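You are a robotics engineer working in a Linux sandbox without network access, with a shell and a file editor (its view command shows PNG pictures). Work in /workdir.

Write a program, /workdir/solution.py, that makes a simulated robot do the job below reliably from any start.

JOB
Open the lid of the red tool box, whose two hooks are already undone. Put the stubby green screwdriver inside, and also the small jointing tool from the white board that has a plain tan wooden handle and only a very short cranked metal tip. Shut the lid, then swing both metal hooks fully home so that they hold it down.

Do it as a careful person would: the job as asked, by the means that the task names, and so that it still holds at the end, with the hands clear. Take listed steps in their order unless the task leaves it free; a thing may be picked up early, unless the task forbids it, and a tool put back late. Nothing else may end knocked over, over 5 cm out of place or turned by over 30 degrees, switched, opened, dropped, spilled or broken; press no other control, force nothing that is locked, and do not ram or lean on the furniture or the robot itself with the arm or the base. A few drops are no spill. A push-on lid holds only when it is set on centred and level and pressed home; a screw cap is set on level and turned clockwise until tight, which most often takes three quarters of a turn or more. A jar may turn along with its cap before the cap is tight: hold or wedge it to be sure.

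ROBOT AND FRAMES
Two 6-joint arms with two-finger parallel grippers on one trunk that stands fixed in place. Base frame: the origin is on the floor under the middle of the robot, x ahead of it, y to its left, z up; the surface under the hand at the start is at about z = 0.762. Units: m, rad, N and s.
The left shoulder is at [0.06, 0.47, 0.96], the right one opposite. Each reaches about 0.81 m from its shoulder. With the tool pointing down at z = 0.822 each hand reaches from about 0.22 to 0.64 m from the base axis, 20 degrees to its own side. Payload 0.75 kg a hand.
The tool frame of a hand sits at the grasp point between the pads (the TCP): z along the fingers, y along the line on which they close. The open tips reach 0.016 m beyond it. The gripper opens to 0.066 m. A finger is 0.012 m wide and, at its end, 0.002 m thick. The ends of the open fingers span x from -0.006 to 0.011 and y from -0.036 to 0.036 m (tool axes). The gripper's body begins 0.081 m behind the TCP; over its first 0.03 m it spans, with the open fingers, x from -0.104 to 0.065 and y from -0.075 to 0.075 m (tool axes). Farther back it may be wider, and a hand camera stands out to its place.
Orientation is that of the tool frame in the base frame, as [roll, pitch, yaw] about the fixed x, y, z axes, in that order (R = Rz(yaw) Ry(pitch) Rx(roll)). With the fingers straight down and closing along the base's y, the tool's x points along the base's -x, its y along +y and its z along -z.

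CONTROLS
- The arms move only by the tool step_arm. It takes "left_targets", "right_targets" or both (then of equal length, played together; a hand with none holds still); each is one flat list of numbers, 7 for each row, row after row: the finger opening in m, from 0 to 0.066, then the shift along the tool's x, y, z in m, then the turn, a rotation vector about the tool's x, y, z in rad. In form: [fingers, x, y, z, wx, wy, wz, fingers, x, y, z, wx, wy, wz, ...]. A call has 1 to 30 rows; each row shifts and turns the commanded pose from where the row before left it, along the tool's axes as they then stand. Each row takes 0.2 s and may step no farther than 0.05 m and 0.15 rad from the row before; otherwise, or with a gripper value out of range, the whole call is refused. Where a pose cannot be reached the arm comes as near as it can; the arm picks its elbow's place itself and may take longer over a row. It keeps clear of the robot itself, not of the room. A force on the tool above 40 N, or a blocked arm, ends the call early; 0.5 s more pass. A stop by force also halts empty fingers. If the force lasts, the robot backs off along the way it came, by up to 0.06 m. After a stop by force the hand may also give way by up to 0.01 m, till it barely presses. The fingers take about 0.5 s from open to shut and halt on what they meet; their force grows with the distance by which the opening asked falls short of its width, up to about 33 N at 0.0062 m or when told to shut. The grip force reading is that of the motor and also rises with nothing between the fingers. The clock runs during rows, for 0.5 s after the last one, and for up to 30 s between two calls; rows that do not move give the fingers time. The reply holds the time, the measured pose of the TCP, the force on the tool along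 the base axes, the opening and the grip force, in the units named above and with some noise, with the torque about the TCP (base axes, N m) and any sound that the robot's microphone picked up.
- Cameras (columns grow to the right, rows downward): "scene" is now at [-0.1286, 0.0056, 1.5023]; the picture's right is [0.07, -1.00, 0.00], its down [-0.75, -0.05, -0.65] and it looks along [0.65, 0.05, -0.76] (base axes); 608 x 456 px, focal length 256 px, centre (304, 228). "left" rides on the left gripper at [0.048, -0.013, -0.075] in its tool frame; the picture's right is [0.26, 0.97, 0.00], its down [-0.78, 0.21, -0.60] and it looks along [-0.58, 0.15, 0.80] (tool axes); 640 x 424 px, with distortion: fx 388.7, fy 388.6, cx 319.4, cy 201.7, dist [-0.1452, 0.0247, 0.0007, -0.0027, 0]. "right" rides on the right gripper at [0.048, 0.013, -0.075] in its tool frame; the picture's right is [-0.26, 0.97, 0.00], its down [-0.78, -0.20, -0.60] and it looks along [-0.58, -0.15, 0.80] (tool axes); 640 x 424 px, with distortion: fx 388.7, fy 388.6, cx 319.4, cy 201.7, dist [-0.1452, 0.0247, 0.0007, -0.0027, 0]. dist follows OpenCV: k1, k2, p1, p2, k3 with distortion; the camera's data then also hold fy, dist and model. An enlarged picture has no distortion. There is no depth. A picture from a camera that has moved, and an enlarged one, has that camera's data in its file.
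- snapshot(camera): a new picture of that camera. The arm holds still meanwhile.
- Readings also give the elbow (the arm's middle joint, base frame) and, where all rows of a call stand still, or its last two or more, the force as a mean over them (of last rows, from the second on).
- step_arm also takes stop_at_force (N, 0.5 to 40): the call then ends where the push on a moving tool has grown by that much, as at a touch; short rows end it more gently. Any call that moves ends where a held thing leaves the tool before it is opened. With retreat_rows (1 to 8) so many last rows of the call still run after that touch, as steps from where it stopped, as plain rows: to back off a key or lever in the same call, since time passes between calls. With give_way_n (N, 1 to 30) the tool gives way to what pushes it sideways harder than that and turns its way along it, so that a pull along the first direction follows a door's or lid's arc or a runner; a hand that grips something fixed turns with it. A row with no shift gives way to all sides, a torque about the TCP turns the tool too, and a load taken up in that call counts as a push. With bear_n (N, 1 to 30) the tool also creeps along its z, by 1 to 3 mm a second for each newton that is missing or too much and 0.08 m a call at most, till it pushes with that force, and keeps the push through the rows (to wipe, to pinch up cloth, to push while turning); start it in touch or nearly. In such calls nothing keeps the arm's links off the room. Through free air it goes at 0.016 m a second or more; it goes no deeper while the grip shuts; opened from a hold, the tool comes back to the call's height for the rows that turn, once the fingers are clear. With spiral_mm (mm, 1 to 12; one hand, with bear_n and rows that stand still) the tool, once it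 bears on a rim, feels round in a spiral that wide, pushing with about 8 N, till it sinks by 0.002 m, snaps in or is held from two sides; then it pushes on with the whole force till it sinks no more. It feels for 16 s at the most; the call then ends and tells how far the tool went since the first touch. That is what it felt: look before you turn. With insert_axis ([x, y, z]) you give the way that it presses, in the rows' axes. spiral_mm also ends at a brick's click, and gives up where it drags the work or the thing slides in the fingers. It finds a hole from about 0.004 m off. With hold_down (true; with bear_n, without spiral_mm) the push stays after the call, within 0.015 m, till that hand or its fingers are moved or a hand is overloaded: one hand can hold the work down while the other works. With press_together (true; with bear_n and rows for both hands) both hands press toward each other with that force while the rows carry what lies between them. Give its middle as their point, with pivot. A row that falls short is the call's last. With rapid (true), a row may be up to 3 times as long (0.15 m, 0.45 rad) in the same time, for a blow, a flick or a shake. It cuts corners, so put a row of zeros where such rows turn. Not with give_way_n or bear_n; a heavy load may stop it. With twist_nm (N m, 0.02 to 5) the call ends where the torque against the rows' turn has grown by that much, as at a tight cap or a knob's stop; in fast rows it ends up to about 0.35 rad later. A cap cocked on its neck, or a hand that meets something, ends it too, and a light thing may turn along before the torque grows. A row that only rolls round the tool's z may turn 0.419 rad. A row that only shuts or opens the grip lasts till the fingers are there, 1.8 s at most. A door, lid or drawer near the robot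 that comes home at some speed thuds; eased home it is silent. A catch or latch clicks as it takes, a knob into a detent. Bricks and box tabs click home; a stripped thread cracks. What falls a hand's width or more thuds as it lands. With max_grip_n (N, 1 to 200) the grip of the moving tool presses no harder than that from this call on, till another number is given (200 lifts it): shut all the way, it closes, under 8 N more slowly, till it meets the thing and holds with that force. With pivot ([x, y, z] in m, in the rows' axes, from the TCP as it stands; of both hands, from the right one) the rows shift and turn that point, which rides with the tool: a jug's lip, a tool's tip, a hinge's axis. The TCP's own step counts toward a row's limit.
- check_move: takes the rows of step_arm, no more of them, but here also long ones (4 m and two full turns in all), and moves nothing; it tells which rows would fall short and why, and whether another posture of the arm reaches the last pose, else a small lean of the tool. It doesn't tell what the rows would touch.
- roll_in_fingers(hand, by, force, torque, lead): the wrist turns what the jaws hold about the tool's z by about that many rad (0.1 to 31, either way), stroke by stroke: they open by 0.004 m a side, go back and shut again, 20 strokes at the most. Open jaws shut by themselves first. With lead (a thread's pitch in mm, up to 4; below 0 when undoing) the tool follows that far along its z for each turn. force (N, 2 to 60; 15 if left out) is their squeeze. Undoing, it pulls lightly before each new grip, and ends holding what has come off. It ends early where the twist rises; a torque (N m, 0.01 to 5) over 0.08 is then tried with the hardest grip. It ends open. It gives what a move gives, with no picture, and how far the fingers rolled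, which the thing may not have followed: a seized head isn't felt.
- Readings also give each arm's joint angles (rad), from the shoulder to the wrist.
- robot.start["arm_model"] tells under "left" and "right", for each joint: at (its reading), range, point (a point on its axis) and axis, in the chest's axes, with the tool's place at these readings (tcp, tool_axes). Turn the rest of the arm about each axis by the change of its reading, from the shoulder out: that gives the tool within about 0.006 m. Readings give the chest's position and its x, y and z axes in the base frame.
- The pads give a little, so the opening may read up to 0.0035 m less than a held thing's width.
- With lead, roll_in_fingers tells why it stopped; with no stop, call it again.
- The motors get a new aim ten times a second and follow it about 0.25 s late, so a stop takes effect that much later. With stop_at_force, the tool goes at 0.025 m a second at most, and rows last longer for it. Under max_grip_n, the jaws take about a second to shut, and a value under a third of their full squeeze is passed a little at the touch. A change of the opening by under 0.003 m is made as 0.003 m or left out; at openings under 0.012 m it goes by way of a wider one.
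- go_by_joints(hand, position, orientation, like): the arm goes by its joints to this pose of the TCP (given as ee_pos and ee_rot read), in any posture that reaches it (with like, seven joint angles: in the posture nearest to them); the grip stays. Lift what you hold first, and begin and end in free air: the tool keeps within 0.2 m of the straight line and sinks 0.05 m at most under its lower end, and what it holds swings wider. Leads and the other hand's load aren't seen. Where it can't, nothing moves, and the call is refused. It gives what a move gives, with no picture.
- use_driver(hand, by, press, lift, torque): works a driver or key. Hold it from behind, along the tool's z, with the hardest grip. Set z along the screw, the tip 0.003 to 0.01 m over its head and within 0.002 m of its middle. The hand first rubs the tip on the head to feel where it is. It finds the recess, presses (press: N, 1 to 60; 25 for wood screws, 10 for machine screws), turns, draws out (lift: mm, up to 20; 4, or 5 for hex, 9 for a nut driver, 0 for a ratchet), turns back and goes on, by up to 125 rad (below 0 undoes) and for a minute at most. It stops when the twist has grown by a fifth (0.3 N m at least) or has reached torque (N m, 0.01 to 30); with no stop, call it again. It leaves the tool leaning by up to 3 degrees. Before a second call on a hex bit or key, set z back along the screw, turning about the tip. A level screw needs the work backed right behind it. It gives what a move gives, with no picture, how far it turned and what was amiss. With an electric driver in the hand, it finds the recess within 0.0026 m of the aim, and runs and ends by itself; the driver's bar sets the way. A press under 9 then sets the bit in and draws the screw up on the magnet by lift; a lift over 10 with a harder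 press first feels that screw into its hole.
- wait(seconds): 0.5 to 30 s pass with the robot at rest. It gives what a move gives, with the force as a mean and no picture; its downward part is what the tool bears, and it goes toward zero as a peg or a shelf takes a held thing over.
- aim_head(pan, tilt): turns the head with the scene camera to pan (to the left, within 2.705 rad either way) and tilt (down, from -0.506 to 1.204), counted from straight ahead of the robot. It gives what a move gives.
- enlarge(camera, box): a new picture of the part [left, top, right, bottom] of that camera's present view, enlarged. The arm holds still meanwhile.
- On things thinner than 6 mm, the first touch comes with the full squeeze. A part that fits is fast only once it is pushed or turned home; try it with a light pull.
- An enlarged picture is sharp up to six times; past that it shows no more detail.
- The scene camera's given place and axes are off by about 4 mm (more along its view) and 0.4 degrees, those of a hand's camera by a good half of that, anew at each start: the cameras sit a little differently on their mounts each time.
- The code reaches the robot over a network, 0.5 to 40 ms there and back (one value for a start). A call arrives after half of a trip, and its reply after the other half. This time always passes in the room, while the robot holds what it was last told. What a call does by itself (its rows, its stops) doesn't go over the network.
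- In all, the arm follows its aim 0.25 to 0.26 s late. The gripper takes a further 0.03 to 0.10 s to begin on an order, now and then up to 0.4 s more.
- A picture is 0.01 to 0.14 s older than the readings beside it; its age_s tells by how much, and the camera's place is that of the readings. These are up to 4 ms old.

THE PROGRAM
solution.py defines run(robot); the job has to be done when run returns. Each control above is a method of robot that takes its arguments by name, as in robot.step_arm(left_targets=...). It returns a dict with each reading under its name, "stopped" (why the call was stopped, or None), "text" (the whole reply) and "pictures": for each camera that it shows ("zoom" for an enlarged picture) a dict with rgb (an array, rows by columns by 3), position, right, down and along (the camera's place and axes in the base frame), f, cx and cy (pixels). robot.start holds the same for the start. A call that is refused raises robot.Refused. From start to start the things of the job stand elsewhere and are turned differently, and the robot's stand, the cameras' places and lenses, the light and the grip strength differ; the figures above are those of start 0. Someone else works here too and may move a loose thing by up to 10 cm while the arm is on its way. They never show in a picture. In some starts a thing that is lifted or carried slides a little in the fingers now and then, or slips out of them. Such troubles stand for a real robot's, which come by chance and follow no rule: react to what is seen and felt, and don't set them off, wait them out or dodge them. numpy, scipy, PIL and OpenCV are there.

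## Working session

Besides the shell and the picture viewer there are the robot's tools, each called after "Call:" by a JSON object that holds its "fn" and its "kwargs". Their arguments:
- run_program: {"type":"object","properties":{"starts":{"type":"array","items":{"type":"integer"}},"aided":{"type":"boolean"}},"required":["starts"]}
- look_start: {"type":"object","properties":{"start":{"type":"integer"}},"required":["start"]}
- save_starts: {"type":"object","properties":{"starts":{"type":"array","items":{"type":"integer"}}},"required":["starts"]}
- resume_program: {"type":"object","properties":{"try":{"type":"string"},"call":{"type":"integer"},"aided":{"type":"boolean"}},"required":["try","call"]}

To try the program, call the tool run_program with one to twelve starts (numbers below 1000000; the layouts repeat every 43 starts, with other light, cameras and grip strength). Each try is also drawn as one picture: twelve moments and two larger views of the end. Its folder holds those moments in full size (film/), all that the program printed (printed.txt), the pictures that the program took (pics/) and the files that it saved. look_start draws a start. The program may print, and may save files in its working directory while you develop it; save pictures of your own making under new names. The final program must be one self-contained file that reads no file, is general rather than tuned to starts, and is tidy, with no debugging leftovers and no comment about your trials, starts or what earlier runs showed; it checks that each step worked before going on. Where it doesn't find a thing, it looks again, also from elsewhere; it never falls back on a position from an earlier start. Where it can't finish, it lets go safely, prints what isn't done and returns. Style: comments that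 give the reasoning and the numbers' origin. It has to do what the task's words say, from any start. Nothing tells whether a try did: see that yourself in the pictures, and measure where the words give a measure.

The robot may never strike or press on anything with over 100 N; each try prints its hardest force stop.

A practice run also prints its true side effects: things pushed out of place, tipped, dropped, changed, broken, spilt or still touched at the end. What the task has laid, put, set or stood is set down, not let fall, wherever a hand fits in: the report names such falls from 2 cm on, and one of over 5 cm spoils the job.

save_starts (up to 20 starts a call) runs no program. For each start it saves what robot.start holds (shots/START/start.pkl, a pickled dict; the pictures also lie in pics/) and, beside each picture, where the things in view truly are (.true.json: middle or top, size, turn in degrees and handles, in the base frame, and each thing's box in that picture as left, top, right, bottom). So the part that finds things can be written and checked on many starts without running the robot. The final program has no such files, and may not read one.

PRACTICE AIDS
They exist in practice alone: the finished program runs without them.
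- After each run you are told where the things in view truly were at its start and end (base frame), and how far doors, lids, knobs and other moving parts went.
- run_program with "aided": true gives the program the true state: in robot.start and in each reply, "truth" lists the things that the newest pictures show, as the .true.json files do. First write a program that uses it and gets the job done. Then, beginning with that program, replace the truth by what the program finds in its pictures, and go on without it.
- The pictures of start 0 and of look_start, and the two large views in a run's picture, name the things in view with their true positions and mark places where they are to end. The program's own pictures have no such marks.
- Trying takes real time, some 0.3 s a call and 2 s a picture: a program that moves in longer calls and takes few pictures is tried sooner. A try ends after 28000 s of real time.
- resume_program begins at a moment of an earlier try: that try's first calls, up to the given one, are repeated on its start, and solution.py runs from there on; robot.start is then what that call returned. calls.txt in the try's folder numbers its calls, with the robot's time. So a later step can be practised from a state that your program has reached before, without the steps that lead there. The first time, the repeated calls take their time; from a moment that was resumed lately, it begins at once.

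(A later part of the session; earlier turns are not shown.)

View /workdir/runs/011_start8/film.png

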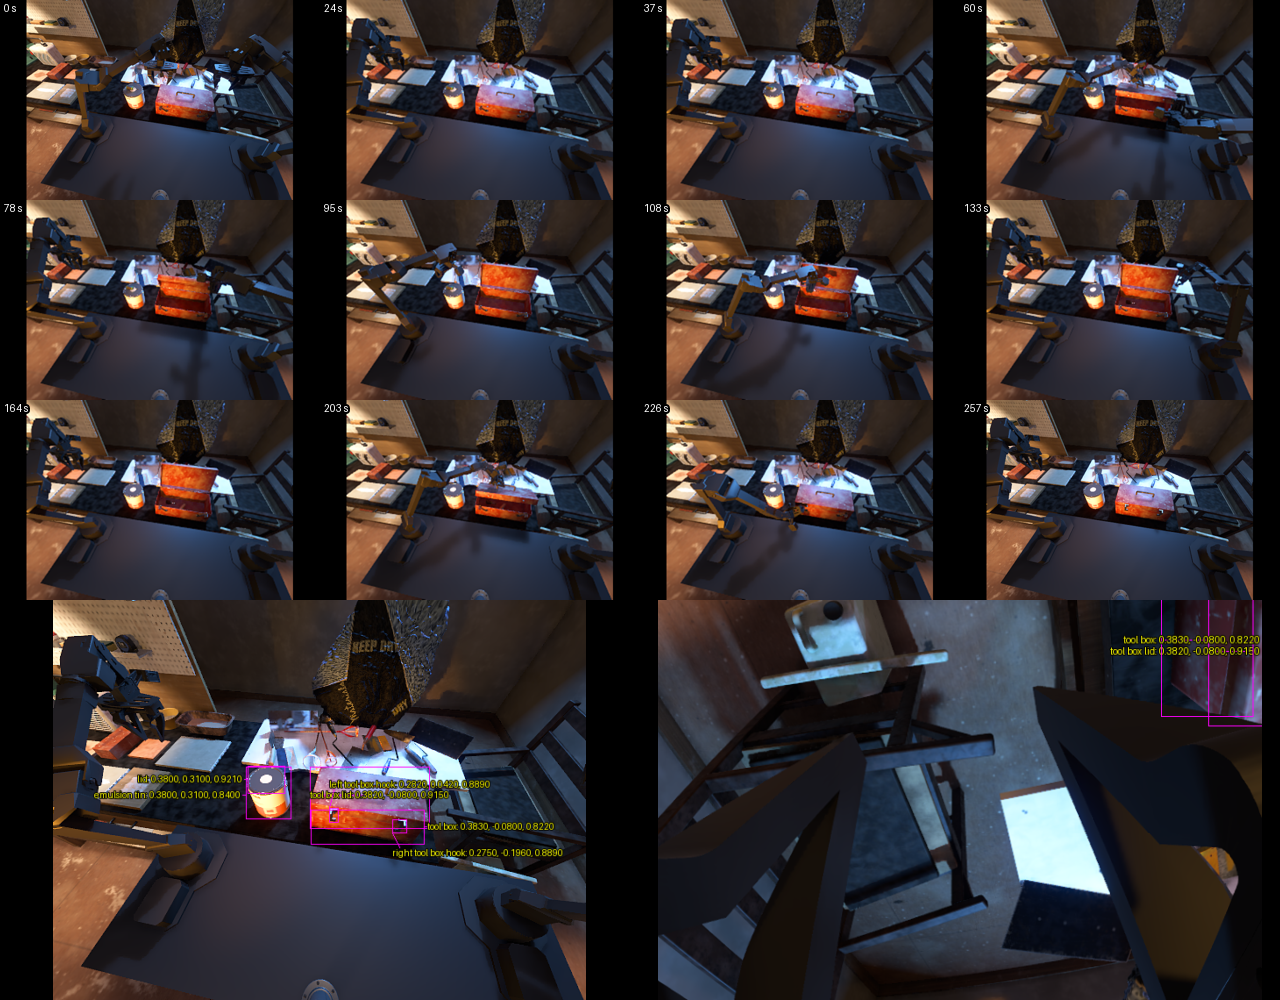

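```bash
cd /workdir && ls -la . src dev runs && cat mk.sh && wc -l src/* dev/*.py && cat src/a_geom.py
```

```text
.:
total 120
drwxr-xr-x 10 agent agent  4096 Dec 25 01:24 .
drwxr-xr-x 22 root  root   4096 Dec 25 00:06 ..
drwxr-xr-x  2 agent agent  4096 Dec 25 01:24 __pycache__
drwxr-xr-x  2 agent agent  4096 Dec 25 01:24 dev
-rwxr-xr-x  1 agent agent   118 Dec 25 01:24 mk.sh
-rw-r--r--  1 agent agent   660 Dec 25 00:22 mont.py
drwxr-xr-x  2 agent agent  4096 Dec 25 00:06 pics
drwxr-xr-x 15 agent agent  4096 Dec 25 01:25 runs
drwxr-xr-x 45 agent agent  4096 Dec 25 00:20 shots
-rw-r--r--  1 agent agent 65896 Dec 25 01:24 solution.py
drwxr-xr-x  2 agent agent  4096 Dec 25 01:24 src
drwxr-xr-x  3 agent agent  4096 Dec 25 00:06 start0
-rw-r--r--  1 agent agent   779 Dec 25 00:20 tab.py
drwxr-xr-x  2 agent agent  4096 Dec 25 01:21 view

dev:
total 128
drwxr-xr-x  2 agent agent  4096 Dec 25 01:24 .
drwxr-xr-x 10 agent agent  4096 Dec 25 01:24 ..
-rw-r--r--  1 agent agent  4548 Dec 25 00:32 base.py
-rw-r--r--  1 agent agent  1367 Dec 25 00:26 e1.py
-rw-r--r--  1 agent agent  1474 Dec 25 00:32 e2.py
-rw-r--r--  1 agent agent  1295 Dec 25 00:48 e3.py
-rw-r--r--  1 agent agent  1782 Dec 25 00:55 e4.py
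-rw-r--r--  1 agent agent 42001 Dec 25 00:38 err.pkl
-rw-r--r--  1 agent agent  1536 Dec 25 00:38 err1.py
-rw-r--r--  1 agent agent  1281 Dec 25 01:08 feas.py
-rw-r--r--  1 agent agent  1073 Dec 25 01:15 feas2.py
-rw-r--r--  1 agent agent  4948 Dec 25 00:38 fit0.py
-rw-r--r--  1 agent agent  1363 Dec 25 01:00 fr.py
-rw-r--r--  1 agent agent   992 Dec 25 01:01 fr2.py
-rw-r--r--  1 agent agent  1381 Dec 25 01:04 hk.py
-rw-r--r--  1 agent agent  1168 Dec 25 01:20 lib.py
-rw-r--r--  1 agent agent   718 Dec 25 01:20 t1.py
-rw-r--r--  1 agent agent  2883 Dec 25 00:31 util.py
-rw-r--r--  1 agent agent   855 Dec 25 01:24 z_aid.py
-rw-r--r--  1 agent agent  2769 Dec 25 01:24 z_log.py

runs:
total 60
drwxr-xr-x 15 agent agent 4096 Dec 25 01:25 .
drwxr-xr-x 10 agent agent 4096 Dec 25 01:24 ..
drwxr-xr-x  3 agent agent 4096 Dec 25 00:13 002_start1
drwxr-xr-x  4 agent agent 4096 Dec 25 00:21 005_start2
drwxr-xr-x  4 agent agent 4096 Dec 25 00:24 006_start2
drwxr-xr-x  4 agent agent 4096 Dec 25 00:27 007_start8
drwxr-xr-x  4 agent agent 4096 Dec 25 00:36 008_start13
drwxr-xr-x  4 agent agent 4096 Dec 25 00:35 008_start6
drwxr-xr-x  4 agent agent 4096 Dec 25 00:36 008_start8
drwxr-xr-x  4 agent agent 4096 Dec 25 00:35 008_start9
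drwxr-xr-x  4 agent agent 4096 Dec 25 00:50 009_start25
drwxr-xr-x  4 agent agent 4096 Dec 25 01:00 010_start14
drwxr-xr-x  4 agent agent 4096 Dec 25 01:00 010_start21
drwxr-xr-x  4 agent agent 4096 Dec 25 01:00 010_start3
drwxr-xr-x  4 agent agent 4096 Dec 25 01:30 011_start8

src:
total 80
drwxr-xr-x  2 agent agent  4096 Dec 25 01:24 .
drwxr-xr-x 10 agent agent  4096 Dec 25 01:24 ..
-rw-r--r--  1 agent agent 13711 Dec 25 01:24 a_geom.py
-rw-r--r--  1 agent agent 12623 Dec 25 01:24 b_plans.py
-rw-r--r--  1 agent agent 15576 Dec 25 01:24 c_sight.py
-rw-r--r--  1 agent agent  5579 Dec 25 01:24 d_arm.py
-rw-r--r--  1 agent agent 14783 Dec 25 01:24 f_job.py
#!/bin/bash
cd /workdir; cat src/[a-y]_*.py "$@" > solution.py; python -m py_compile solution.py && wc -l solution.py
  340 src/a_geom.py
  229 src/b_plans.py
  318 src/c_sight.py
  124 src/d_arm.py
  325 src/f_job.py
   80 dev/base.py
   24 dev/e1.py
   23 dev/e2.py
   22 dev/e3.py
   36 dev/e4.py
   28 dev/err1.py
   21 dev/feas.py
   14 dev/feas2.py
   69 dev/fit0.py
   21 dev/fr.py
   15 dev/fr2.py
   22 dev/hk.py
   18 dev/lib.py
   10 dev/t1.py
   52 dev/util.py
   16 dev/z_aid.py
   50 dev/z_log.py
 1857 total
import itertools
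from collections import namedtuple

import cv2
import numpy as np
from scipy.interpolate import interp1d
from scipy.ndimage import maximum_filter1d
from scipy.spatial.transform import Rotation

# ---------------------------------------------------------------- measures (m, rad)
TABLE = 0.762                      # height of the bench top, as given
# The tool box in its own frame: origin under its middle, x toward the hooks, y along the
# hinge, z up.  Measured on enlarged pictures.
HALF_W, HALF_L = 0.095, 0.2
RIM, LID_TOP, WALL = 0.12, 0.162, 0.003
HINGE = np.array([-0.097, 0, RIM])
LID_OPEN = np.radians(105)         # the lid rests on its stop here
BAR_Z, BAR_HALF, BAR_R = 0.194, 0.06, 0.006            # the lid's handle
HOOK_Y, HOOK_Z = 0.11, 0.092       # the hooks' pivots; a hook stands upright when home
PIN_Z = 0.139
# A hook's boss, arm, head and thumb tab, as corners in its frame (y points outward).
HOOK_PARTS = np.array([[(2, -7, -7), (8, 16, 10)], [(2, 6, 10), (8, 16, 52)],
                       [(2, -8, 52), (8, 16, 64)], [(8, 8, 44), (26, 16, 64)]]) / 1000
TIN_R, TIN_TOP = 0.074, 0.923      # the paint tin
BOARD_TOP = 0.778                  # the white board

# The two tools, each in a frame at the middle of its handle with x toward the tip: the
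# handle's radius and half length, and the line of the metal part.
Tool = namedtuple("Tool", "name radius half metal")
SCREWDRIVER = Tool("screwdriver", 0.0168, 0.026, [(0.026, 0), (0.069, 0)])
JOINTER = Tool("jointer", 0.013, 0.0625, [(0.066, 0), (0.066, -0.065), (0.094, -0.065)])

# The arm's links, from the lengths between the axes in the robot's arm model.
UPPER, FORE, HAND, CRANK = 0.3058, 0.3, 0.2, 0.1959
OPEN = 0.066
TIP = np.array([0.003, 0, 0.016])  # the middle of the shut finger tips, in the tool frame
X, Y, Z = np.eye(3)
LEFT, RIGHT = -1, 1                # the arms mirror each other, so a side is also a sign
NAME = {LEFT: "left", RIGHT: "right"}


class Trouble(Exception):
    """A step that can't be finished."""


# ---------------------------------------------------------------- poses: 4x4, also in stacks
def unit(v):
    v = np.asarray(v, float)
    return v / np.linalg.norm(v, axis=-1, keepdims=True)


def shift(p):
    p = np.asarray(p, float)
    T = np.zeros(p.shape[:-1] + (4, 4)) + np.eye(4)
    T[..., :3, 3] = p
    return T


def turn(axis, angle):
    """Rotation about the x, y or z axis (0, 1, 2)."""
    angle = np.asarray(angle, float)
    T = np.zeros(angle.shape + (4, 4)) + np.eye(4)
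    i, j = (axis + 1) % 3, (axis + 2) % 3
    T[..., i, i] = T[..., j, j] = np.cos(angle)
    T[..., j, i] = np.sin(angle)
    T[..., i, j] = -np.sin(angle)
    return T


def slide(axis, length):
    return shift(np.asarray(length, float)[..., None] * np.eye(3)[axis])


def nudge(v):
    """Pose from a shift and a rotation vector."""
    T = shift(v[:3])
    T[:3, :3] = Rotation.from_rotvec(v[3:]).as_matrix()
    return T


def twist(T):
    """Shift and rotation vector of a pose."""
    return np.r_[T[:3, 3], Rotation.from_matrix(T[:3, :3]).as_rotvec()]


def inv(T):
    return np.linalg.inv(T)


def place(T, points):
    """Points (n, 3) of a frame, carried by its pose or stack of poses."""
    return np.asarray(points, float) @ np.swapaxes(T[..., :3, :3], -1, -2) + T[..., None, :3, 3]


def grid(*axes):
    """All combinations of the values, one array for each axis."""
    return [a.ravel() for a in np.meshgrid(*axes, indexing="ij")]


def degrees(first, last, step):
    return np.radians(np.arange(first, last + step / 2, step))


def on_bench(x, y, yaw, z=TABLE):
    return shift(np.stack(np.broadcast_arrays(x, y, z), -1)) @ turn(2, yaw)


def yaw_of(T):
    return np.arctan2(T[..., 1, 0], T[..., 0, 0])


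def between(first, last, t):
    """The pose at the fraction t of the straight way from one pose to another."""
    return first @ nudge(t * twist(inv(first) @ last))


def apart(a, b):
    """Distance and angle between two poses."""
    v = twist(inv(a) @ b)
    return np.linalg.norm(v[:3]), np.linalg.norm(v[3:])


DOWN = turn(1, np.pi)              # fingers straight down, closing along y


def lid_pose(angle):
    """Carries what belongs to the shut lid to this opening angle, in the box frame."""
    return shift(HINGE) @ turn(1, -np.asarray(angle)) @ shift(-HINGE)


def hook_pose(end, angle):
    """Frame of the hook at the box's +y or -y end: z along its arm, x out of the face."""
    return shift([HALF_W, end * HOOK_Y, HOOK_Z]) @ turn(0, -end * np.asarray(angle))


# ---------------------------------------------------------------- the arms' kinematics
def shoulder(side):
    return np.array([0.06, -0.47 * side, 0.96])


def links(side, q):
    """Poses of the elbow, the wrist and the tool for joint angles (..., 6)."""
    q = np.moveaxis(np.asarray(q, float), -1, 0)
    elbow = shift(shoulder(side)) @ turn(2, side * q[0]) @ turn(1, q[1] + CRANK) @ slide(2, UPPER)
    wrist = elbow @ turn(1, q[2] - CRANK) @ slide(2, FORE)
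    tool = wrist @ turn(2, side * q[3]) @ turn(1, q[4]) @ turn(2, side * q[5]) @ slide(2, HAND)
    return elbow, wrist, tool


def tool_pose(side, q):
    return links(side, q)[2]


def joints(side, T):
    """Joint angles (elbow up, wrist bent forward) for tool poses, and the reach to spare.

    The reach to spare is in metres; what the joints have left to their limits is counted
    in at 0.12 m a radian.  Below zero a pose is not used: a stretched arm reads its own
    friction as a large force, and a straight wrist turns wildly.
    """
    v = T[..., :3, 3] - HAND * T[..., :3, 2] - shoulder(side)
    far = np.linalg.norm(v, axis=-1)
    d = np.clip(far, 0.05, UPPER + FORE - 1e-6)
    heading = np.arctan2(v[..., 1], v[..., 0])
    lean = (np.arctan2(np.hypot(v[..., 0], v[..., 1]), v[..., 2])
            - np.arccos((UPPER ** 2 + d ** 2 - FORE ** 2) / (2 * UPPER * d)))
    bend = np.arccos((d ** 2 - UPPER ** 2 - FORE ** 2) / (2 * UPPER * FORE))
    M = turn(1, -lean - bend) @ turn(2, -heading) @ T
    q = np.stack([side * heading, lean - CRANK, bend + CRANK,
                  side * np.arctan2(M[..., 1, 2], M[..., 0, 2]),
                  np.arccos(np.clip(M[..., 2, 2], -1, 1)),
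                  side * np.arctan2(M[..., 2, 1], -M[..., 2, 0])], -1)
    room = np.minimum(q - [-1.5, -1.3, -1, -2.3, 0.2, -2.93], [2.3, 1.17, 2.85, 2.3, 2.1, 2.93] - q)
    return q, np.minimum(0.597 - far, 0.12 * room.min(-1))


# ---------------------------------------------------------------- keeping clear
def finger_size(z):
    """Thickness and x span of a finger at tool z: a pyramid, as the pictures show it."""
    back = np.minimum(0.016 - z, 0.058)
    return 0.002 + 0.46 * back, -0.003 - 0.32 * back, 0.009 + 0.36 * back


def hand_balls(opening):
    """The gripper as balls (x, y, z, radius), the body's with 4 mm to spare."""
    balls = []
    for z in (0.015, 0.009, 0.001, -0.009, -0.021, -0.035, -0.05, -0.068):
        thick, x0, x1 = finger_size(z)
        r = thick / 2
        balls += [(x, s * (opening / 2 + r), z, r)
                  for x in np.linspace(x0 + 0.8 * r, x1 - 0.8 * r, 3) for s in (-1, 1)]
    balls += [(x, y, -0.097, 0.021)                                   # the rail
              for x in (-0.026, 0, 0.026) for y in np.linspace(-0.064, 0.064, 7)]
    balls += [(0.05, y, -0.08, 0.02) for y in (-0.012, 0.012)]        # the hand camera
    balls += [(x, y, z, 0.022)                                        # the bracket opposite
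              for x, z in ((-0.05, -0.115), (-0.07, -0.115), (-0.092, -0.1))
              for y in (-0.01, 0.01)]
    balls += [(0, 0, z, 0.043) for z in (-0.14, -0.17, -0.2)]         # the wrist
    return np.array(balls)


def arm_balls(side, q, opening, load=None):
    """Centres (..., n, 3) and radii (n) of balls that cover an arm and what it holds."""
    elbow, wrist, tool = links(side, q)
    hand = hand_balls(opening) if load is None else np.r_[hand_balls(opening), load]
    along = np.outer(np.linspace(0, -0.26, 7), Z)
    centres = [place(tool, hand[:, :3]), place(wrist, along), place(elbow, along[:5])]
    return (np.concatenate(centres, -2),
            np.r_[hand[:, 3], [0.047] * 7, 0.068, [0.055] * 4])


def tool_balls(tool, pose):
    """A tool that lies at this pose, as balls."""
    along = np.linspace(-1, 1, 5) * (tool.half - 0.7 * tool.radius)
    balls = [(x, 0, 0, tool.radius) for x in along]
    for a, b in zip(tool.metal, tool.metal[1:]):
        balls += [(x, y, 0, 0.005) for x, y in np.linspace(a, b, 4)]
    balls = np.array(balls)
    return np.c_[place(pose, balls[:, :3]), balls[:, 3]]


def block(T, low, high, weight=1):
    """A solid cuboid between two corners in the frame T.

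    A gap to it counts weight times, for things that the fingers are meant to come close to.
    """
    low, high = np.asarray(low, float), np.asarray(high, float)
    return inv(T @ shift((low + high) / 2)), np.abs(high - low) / 2, weight


def tray(T, z0, z1):
    """Four walls of the box's outline between two heights."""
    w, l = HALF_W, HALF_L
    return ([block(T, (s * w, -l, z0), (s * (w - WALL), l, z1)) for s in (-1, 1)]
            + [block(T, (-w, s * l, z0), (w, s * (l - WALL), z1)) for s in (-1, 1)])


def box_solids(box, angle, handle=True, hooks=True):
    """The box with its lid at this angle; the part to be worked on can be left out."""
    lid = box @ lid_pose(angle)
    if angle < 0.1:
        solids = [block(box, (-HALF_W, -HALF_L, 0), (HALF_W, HALF_L, LID_TOP))]
    else:
        solids = tray(box, 0, RIM) + tray(lid, RIM, LID_TOP)
        solids.append(block(lid, (-HALF_W, -HALF_L, LID_TOP - WALL), (HALF_W, HALF_L, LID_TOP)))
    if handle:
        solids.append(block(lid, (-BAR_R, -BAR_HALF - BAR_R, LID_TOP),
                            (BAR_R, BAR_HALF + BAR_R, BAR_Z + BAR_R)))
    for end in (-1, 1):
        solids.append(block(lid @ shift([HALF_W, end * HOOK_Y, PIN_Z]),
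                            (0, -0.004, -0.004), (0.012, 0.004, 0.004)))
        if hooks:
            solids.append(block(box, (HALF_W, end * 0.095, 0.075),
                                (HALF_W + 0.026, end * 0.175, RIM + 0.025)))
    return solids


def slab(top, weight=1):
    """Everything in front of the robot up to this height."""
    return block(np.eye(4), (0, -2, 0), (2, 2, top), weight)


def tin_solids(tin, weight=1):
    """The tin as an eight-sided pillar, a little wider for the ears of its bail."""
    return [block(shift([*tin, 0]) @ turn(2, a), (-TIN_R - 0.004, -0.033, 0),
                  (TIN_R + 0.004, 0.033, TIN_TOP), weight) for a in degrees(0, 135, 45)]


# The robot's own deck and the mast of its head.
BODY = [block(np.eye(4), (-1, -0.6, 0), (0.185, 0.6, 0.84)),
        block(np.eye(4), (-1, -0.25, 0), (0, 0.25, 2))]


def arm_solids(side, q):
    """An arm as an obstacle for the other one."""
    elbow, wrist, tool = links(side, q)
    return [block(tool, (-0.025, -0.05, -0.08), (0.03, 0.05, 0.016)),
            block(tool, (-0.115, -0.085, -0.135), (0.075, 0.085, -0.06)),
            block(tool, (-0.045, -0.045, -0.24), (0.045, 0.045, -0.12)),
            block(wrist, (-0.05, -0.05, -FORE), (0.05, 0.05, 0.04)),
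            block(elbow, (-0.06, -0.06, -UPPER), (0.06, 0.06, 0.06))]


def clearance(centres, radii, solids):
    """The narrowest gap between each set of balls and the solids; below zero they meet."""
    gap = np.full(centres.shape[:-2], 1.0)
    flat = centres.reshape(-1, 3).T
    for into, half, weight in solids:
        d = np.abs(into[:3, :3] @ flat + into[:3, 3:]) - half[:, None]
        away = np.sqrt((np.maximum(d, 0) ** 2).sum(0)) + np.minimum(d.max(0), 0)
        gap = np.minimum(gap, weight * (away.reshape(centres.shape[:-1]) - radii).min(-1))
    return gap


Plan = namedtuple("Plan", "merit side index path")


def best_plans(paths, cost, openings, scenes, sides, load=None, count=1):
    """The best of many tool paths (n, steps, 4, 4), for any of the arms named.

    openings and scenes hold the finger opening and the solids for each step.  A path's merit
    is in metres: its narrowest gap, counted up to 12 mm, and a third of its reach to spare,
    counted up to 30 mm, less its cost.  Paths are checked in the order of the merit that they
    could have at best, so most never need it.
    """
    plans = []
    for side in sides:
        q, spare = joints(side, paths)
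        spare = spare.min(1)
        smooth = np.abs(np.diff(q, axis=1)).max((1, 2), initial=0) < 1.0
        base = np.minimum(spare, 0.03) / 3 - cost
        order = np.argsort(-base)
        order = order[(smooth & (spare > 0))[order]]
        for first in range(0, len(order), 100):
            bar = plans[-1].merit if len(plans) == count else -1
            batch = order[first:first + 100]
            gap = np.full(len(batch), 0.012)
            if base[batch[0]] + gap[0] <= bar:
                break
            for step in range(len(scenes)):
                balls = arm_balls(side, q[batch, step], openings[step], load)
                gap = np.minimum(gap, clearance(*balls, scenes[step]))
                alive = (gap > 0.001) & (gap + base[batch] > bar)
                batch, gap = batch[alive], gap[alive]
            plans += [Plan(g + base[i], side, i, paths[i]) for i, g in zip(batch, gap)]
            plans = sorted(plans, key=lambda plan: -plan.merit)[:count]
    return plans


def best_plan(*args, **named):
    return next(iter(best_plans(*args, **named)), None)


def merit(plan):
    return plan.merit if plan else -1


def chain(*parts):
    """Joins poses (n, 4, 4) and paths (n, steps, 4, 4) into paths."""
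    return np.concatenate([p if p.ndim == 4 else p[:, None] for p in parts], 1)
```

```bash
cd /workdir && cat src/b_plans.py
```

```text
# ---------------------------------------------------------------- ways to do each step
# Each planner lays out a family of hand paths and lets best_plan choose.  The small costs
# prefer upright, central holds where reach and clearance leave the choice.
FLIPS = (0, np.pi)
BAR_OPENING = 0.04                 # leaves 14 mm on either side of the handle's bar
HOOK_OPENING = 0.05                # keeps the idle finger clear of the hook and its pin
RELAY = np.radians(27)             # lid angle at which a finger fits well under its edge


def plan_handle(box, room, first, last, sides):
    """Hold the lid's handle while the lid goes from one angle to another.

    The round bar rolls between the pads, so the hand need not turn as far as the lid does.
    The path: standing off, the swing, standing off.
    """
    lean, pitch0, pitch1, flip, along = grid(degrees(-50, 50, 10), degrees(-40, 40, 10),
                                             degrees(-30, 50, 10), FLIPS, (-0.025, 0, 0.025))
    t = np.linspace(0, 1, 3 + int(abs(last - first) / 0.3))
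    angles = first + t * (last - first)
    pitch = pitch0[:, None] + t * (pitch1 - pitch0)[:, None]
    swing = (box @ lid_pose(angles) @ shift(BAR_Z * Z) @ slide(1, along)[:, None] @ turn(1, pitch)
             @ (turn(0, lean) @ DOWN @ turn(2, flip + np.pi / 2) @ slide(2, 0.002))[:, None])
    off = slide(2, -0.07)
    cost = 0.002 * np.abs(pitch1 - pitch0) + 0.002 * (pitch0 ** 2 + pitch1 ** 2 + lean ** 2)
    openings = [BAR_OPENING] * 2 + [2 * BAR_R] * (len(t) - 2) + [BAR_OPENING] * 2
    scenes = [room + box_solids(box, a, handle=False) for a in np.r_[first, angles, last]]
    return best_plan(chain(swing[:, 0] @ off, swing, swing[:, -1] @ off),
                     cost + 0.02 * np.abs(along), openings, scenes, sides)


def plan_fork(box, room, holder, side):
    """Carry the lid between RELAY and wide open with the open fingers astride its front wall.

    holder is the other arm, which has the lid's handle at the lower end of this swing.
    The path: standing off, the swing upward, standing off.  The swing's second pose is 12 mm
    higher than its first, where the lower finger just bears the lid.
    """
    lean, lag0, lag1, flip, along = grid(
        degrees(-50, 50, 10), degrees(-10, 30, 10), degrees(10, 55, 15), FLIPS,
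        (-0.165, -0.14, -0.075, -0.04, 0, 0.04, 0.075, 0.14, 0.165))
    t = np.r_[0, 0.045, np.linspace(0, 1, 7)[1:]]
    angles = RELAY + t * (LID_OPEN - RELAY)
    lag = lag0[:, None] + t * (lag1 - lag0)[:, None]
    swing = (box @ lid_pose(angles) @ shift([HALF_W, 0, (RIM + LID_TOP) / 2])
             @ slide(1, along)[:, None] @ turn(1, lag + np.pi / 2)
             @ (turn(0, lean) @ DOWN @ turn(2, flip + np.pi / 2) @ slide(2, 0.02))[:, None])
    off = slide(2, -0.07)
    scenes = [room + box_solids(box, a) for a in np.r_[RELAY, angles, LID_OPEN]]
    scenes[:3] = [solids + holder for solids in scenes[:3]]
    return best_plan(chain(swing[:, 0] @ off, swing, swing[:, -1] @ off),
                     0.002 * (lag0 ** 2 + lag1 ** 2 + lean ** 2), [OPEN] * 10, scenes, [side])


def plan_lid(box, room):
    """Plans for the handle and, where one hand can't follow it all the way, for the fork."""
    alone = plan_handle(box, room, 0, LID_OPEN, (LEFT, RIGHT))
    options = [(merit(alone), alone, None)]
    for side in (LEFT, RIGHT) if merit(alone) < 0.004 else ():
        handle = plan_handle(box, room, 0, RELAY, [side])
        if handle:
            holder = arm_solids(side, joints(side, handle.path[-2])[0])
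            fork = plan_fork(box, room, holder, -side)
            options.append((min(merit(handle), merit(fork)), handle, fork))
    return max(options, key=lambda option: option[0])


def plan_hook(box, room, end, angle, sides):
    """Push a hook's tab along its arc with one finger tip, from this angle to home.

    The path: standing off, a finger's width outside the tab, the arc.  The solid tab is kept
    12 mm ahead of the tip throughout, so that no other part of the hand meets it much sooner.
    """
    lean, tilt, roll, finger, proud = grid(degrees(-30, 80, 10), degrees(-30, 50, 8),
                                           degrees(0, 340, 20), (-1, 1), (0.018, 0.022))
    angles = np.linspace(angle + 0.25, 0, 5)
    tips = place(hook_pose(end, angles), [[0, end * 0.016, 0.052]])[:, 0]
    hand = turn(0, -end * lean) @ turn(1, tilt) @ DOWN @ turn(2, roll)
    arc = (box @ shift(tips) @ (slide(0, proud) @ hand
                                @ shift(-TIP - np.outer(finger, Y) * HOOK_OPENING / 2))[:, None])
    # The tip pushes best with its end or its flat pad; either should face along the arc,
    # most of all at the start, where the arc climbs steeply.
    way = hook_pose(end, np.array([angle, 0]))[:, :3, 1] * -end
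    facing = np.hypot(np.maximum(hand[:, :3, 2] @ way.T, 0),
                      np.maximum(-finger[:, None] * hand[:, :3, 1] @ way.T, 0))
    cost = 0.02 * (1 - facing.min(1)) + 0.5 * (proud - 0.018) + 0.002 * lean ** 2
    low, high = HOOK_PARTS[3] * [1, end, 1]
    fixed = room + box_solids(box, 0, hooks=False)
    scenes = [fixed + [block(box @ hook_pose(end, a), low, high)]
              for a in np.r_[angle, np.minimum(angles - 0.23, angle)]]
    return best_plan(chain(arc[:, 0] @ slide(2, -0.07), arc), cost, [HOOK_OPENING] * 6,
                     scenes, sides)


def tool_opening(tool):
    """Wide enough for a few millimetres of error, narrow enough for tools that lie beside."""
    return 2 * tool.radius + 0.022


def plan_picks(tool, pose, room, sides):
    """Ways to take a lying tool by its handle, the best one for each lean of each hand.

    The finger tips go a few millimetres below the handle's axis.  The path: standing off with
    the camera on the tool, above it, at it, lifted.
    """
    support = pose[2, 3] - tool.radius
    under = block(shift([*pose[:2, 3], support]), (-0.07, -0.07, -0.2), (0.07, 0.07, 0), 3)
    skew, roll, along, dip = grid(degrees(-20, 20, 10), degrees(-14, 14, 7),
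                                  np.array([-0.5, -0.2, 0, 0.2]) * tool.half,
                                  tool.radius - np.array([0.005, 0.008]))
    plans = []
    for side, pitch, flip in itertools.product(sides, degrees(-60, 60, 10), FLIPS):
        hold = (pose @ slide(0, along) @ turn(2, skew) @ turn(0, roll) @ slide(2, -dip)
                @ turn(1, pitch) @ DOWN @ turn(2, flip) @ shift(-TIP))
        over = slide(2, 0.04) @ hold
        cost = (0.004 * pitch ** 2 + 0.03 * (roll ** 2 + skew ** 2) + 0.1 * np.abs(along)
                + (tool.radius - 0.005 - dip))
        paths = chain(over @ shift([0.02, 0, -0.05]), over, hold, slide(2, 0.07) @ hold)
        plans += best_plans(paths, cost, [tool_opening(tool)] * 4, [room + [under]] * 4, [side])
    return sorted(plans, key=merit, reverse=True)


def grasp_of(pose, hand):
    """The hand's pose in the tool's frame, once the closing pads have squared the tool up."""
    held = inv(pose) @ hand
    skew = np.arctan(-held[0, 1] / held[1, 1])
    along = place(held, [TIP])[0, 0]
    return slide(0, along) @ turn(2, -skew) @ slide(0, -along) @ held


def plan_put(tool, grasp, box, room, side):
    """Lay a tool on the floor of the open box; grasp is the hand's pose in the tool's frame.

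    The path runs from the floor up to above the rim.
    """
    straight = len(tool.metal) == 2          # may be laid on any side, and a little aslant
    x, y, yaw, slant, roll, aslant = grid(
        np.linspace(-0.04, 0.04, 5), np.linspace(-0.14, 0.14, 11), degrees(0, 345, 15),
        degrees(-15, 15, 15) if straight else [0], degrees(-12, 12, 12), (0, 0.6))
    lying = turn(2, yaw) @ turn(1, slant) @ turn(0, roll)
    balls = tool_balls(tool, np.eye(4))
    height = WALL + 0.002 - (place(lying, balls[:, :3])[..., 2] - balls[:, 3]).min(1)
    down = box @ shift(np.c_[x, y, height]) @ lying @ grasp
    way = Z - aslant[:, None] * down[:, :3, 2] * [1, 1, 0]
    cost = 0.3 * (height - WALL - 0.002 - tool.radius) + 0.01 * (slant ** 2 + roll ** 2)
    solids = [slab(TABLE, 3)] + room + box_solids(box, LID_OPEN)
    return best_plan(chain(*(shift(up * way) @ down for up in (0, 0.05, 0.1, 0.15))),
                     cost + 0.002 * aslant + 0.005 * np.abs(y), [tool_opening(tool)] * 4,
                     [solids] * 4, [side], tool_balls(tool, inv(grasp)))


def plan_stow(tool, pose, box, room, enough=0.012):
    """The way to take a tool that also lets the same hand lay it in the box, and its merit."""
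    best = -1, None
    for pick in plan_picks(tool, pose, room + box_solids(box, LID_OPEN), (LEFT, RIGHT)):
        if best[0] >= min(pick.merit, enough):
            break
        put = plan_put(tool, grasp_of(pose, pick.path[2]), box, room, pick.side)
        best = max(best, (min(pick.merit, merit(put)), pick), key=lambda option: option[0])
    return best


def plan_slide(first, last, room):
    """Slide the shut box from one pose to another, squeezed between the shut hands' tips.

    Returns a plan for each end.  The path: standing off, the way with the box, standing off.
    """
    boxes = np.array([between(first, last, t) for t in np.linspace(0, 1, 4)])
    scenes = [room + box_solids(box, 0) for box in boxes[[0, 0, 1, 2, 3, 3]]]
    lean, swing, roll, height = grid(degrees(35, 75, 10), degrees(-60, 60, 15),
                                     degrees(0, 270, 90), (0.1, 0.135))
    options = []
    for across in (0, -0.035, 0.035, -0.065, 0.065):     # the tips have to face each other
        plans = {}
        for end in (-1, 1):
            tips = np.c_[0 * lean + across, 0 * lean + end * (HALF_L + 0.012), height]
            hand = (shift(tips) @ turn(2, swing) @ turn(0, -end * lean) @ DOWN @ turn(2, roll)
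                    @ shift(-TIP))
            way = boxes @ hand[:, None]
            off = shift([0, 0, 0.04]) @ way @ slide(2, -0.02)
            cost = 0.004 * ((lean - 1.0) ** 2 + swing ** 2) + 0.03 * abs(across)
            side = LEFT if end * first[1, 1] > 0 else RIGHT
            plans[end] = best_plan(chain(off[:, 0], way, off[:, -1]), cost, [0] * 6, scenes, [side])
        options.append((min(map(merit, plans.values())), plans))
    return max(options, key=lambda option: option[0])


def plan_view(target, distance, wish, side, mount, near, solids):
    """Put a hand's camera so that it sees the target, if possible along the direction wished.

    mount is the camera's pose on the hand; near are joint angles not to stray far from.
    """
    heading, tilt, roll, farther = grid(degrees(0, 340, 20), degrees(5, 65, 10),
                                        degrees(0, 340, 20), (1, 1.25))
    camera = (shift(target) @ turn(2, heading) @ turn(1, np.pi - tilt) @ turn(2, roll)
              @ slide(2, -distance * farther))
    sight = camera[:, :3, 2]
    hand = camera @ inv(mount)
    cost = (0.05 * (1 - sight @ unit(wish)) + 0.01 * (farther - 1)
            + 0.001 * ((joints(side, hand)[0] - near) ** 2).sum(1))
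    cost += hidden(np.asarray(target) + 0.02 * Z, camera[:, :3, 3], solids) * 0.05
    padded = [(into, half + 0.015, weight) for into, half, weight in solids]
    return best_plan(hand[:, None], cost, [OPEN], [padded], [side])


def plan_travel(side, start, goal, opening, solids, load=None):
    """Joint angles along a free way between two postures, or None.

    Tries the straight way, then ever wider detours, mostly upward.  The way keeps 25 mm clear,
    less near an end that is itself closer to something.
    """
    random = np.random.default_rng(0)
    ends = clearance(*arm_balls(side, np.array([start, goal]), opening, load), solids)
    for size in np.linspace(0, 1, 400):
        t = np.array([random.choice([0, 0.3]), random.choice([0.7, 1])])
        detour = random.normal([0, -0.6, 0.1, 0, 0, 0], [0.4, 0.4, 0.5, 0.5, 0.4, 0.3], (2, 6))
        corners = np.array([start, *(start + np.outer(t, goal - start) + size * detour), goal])
        check, spare = joints(side, tool_pose(side, corners[1:3]))
        if size and (spare.min() < 0 or not np.allclose(check, corners[1:3], atol=1e-4)):
            continue
        way = np.concatenate([np.linspace(a, b, 2 + int(np.abs(b - a).max() / 0.04))
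                              for a, b in zip(corners, corners[1:])])
        tips = tool_pose(side, way)[:, :3, 3]
        wanted = np.min([end - 0.002 + 0.15 * np.linalg.norm(tips - tips[k], axis=1)
                         for end, k in zip(ends, (0, -1))], 0)
        if (clearance(*arm_balls(side, way, opening, load), solids) > np.minimum(wanted, 0.025)).all():
            return way
    return None
```

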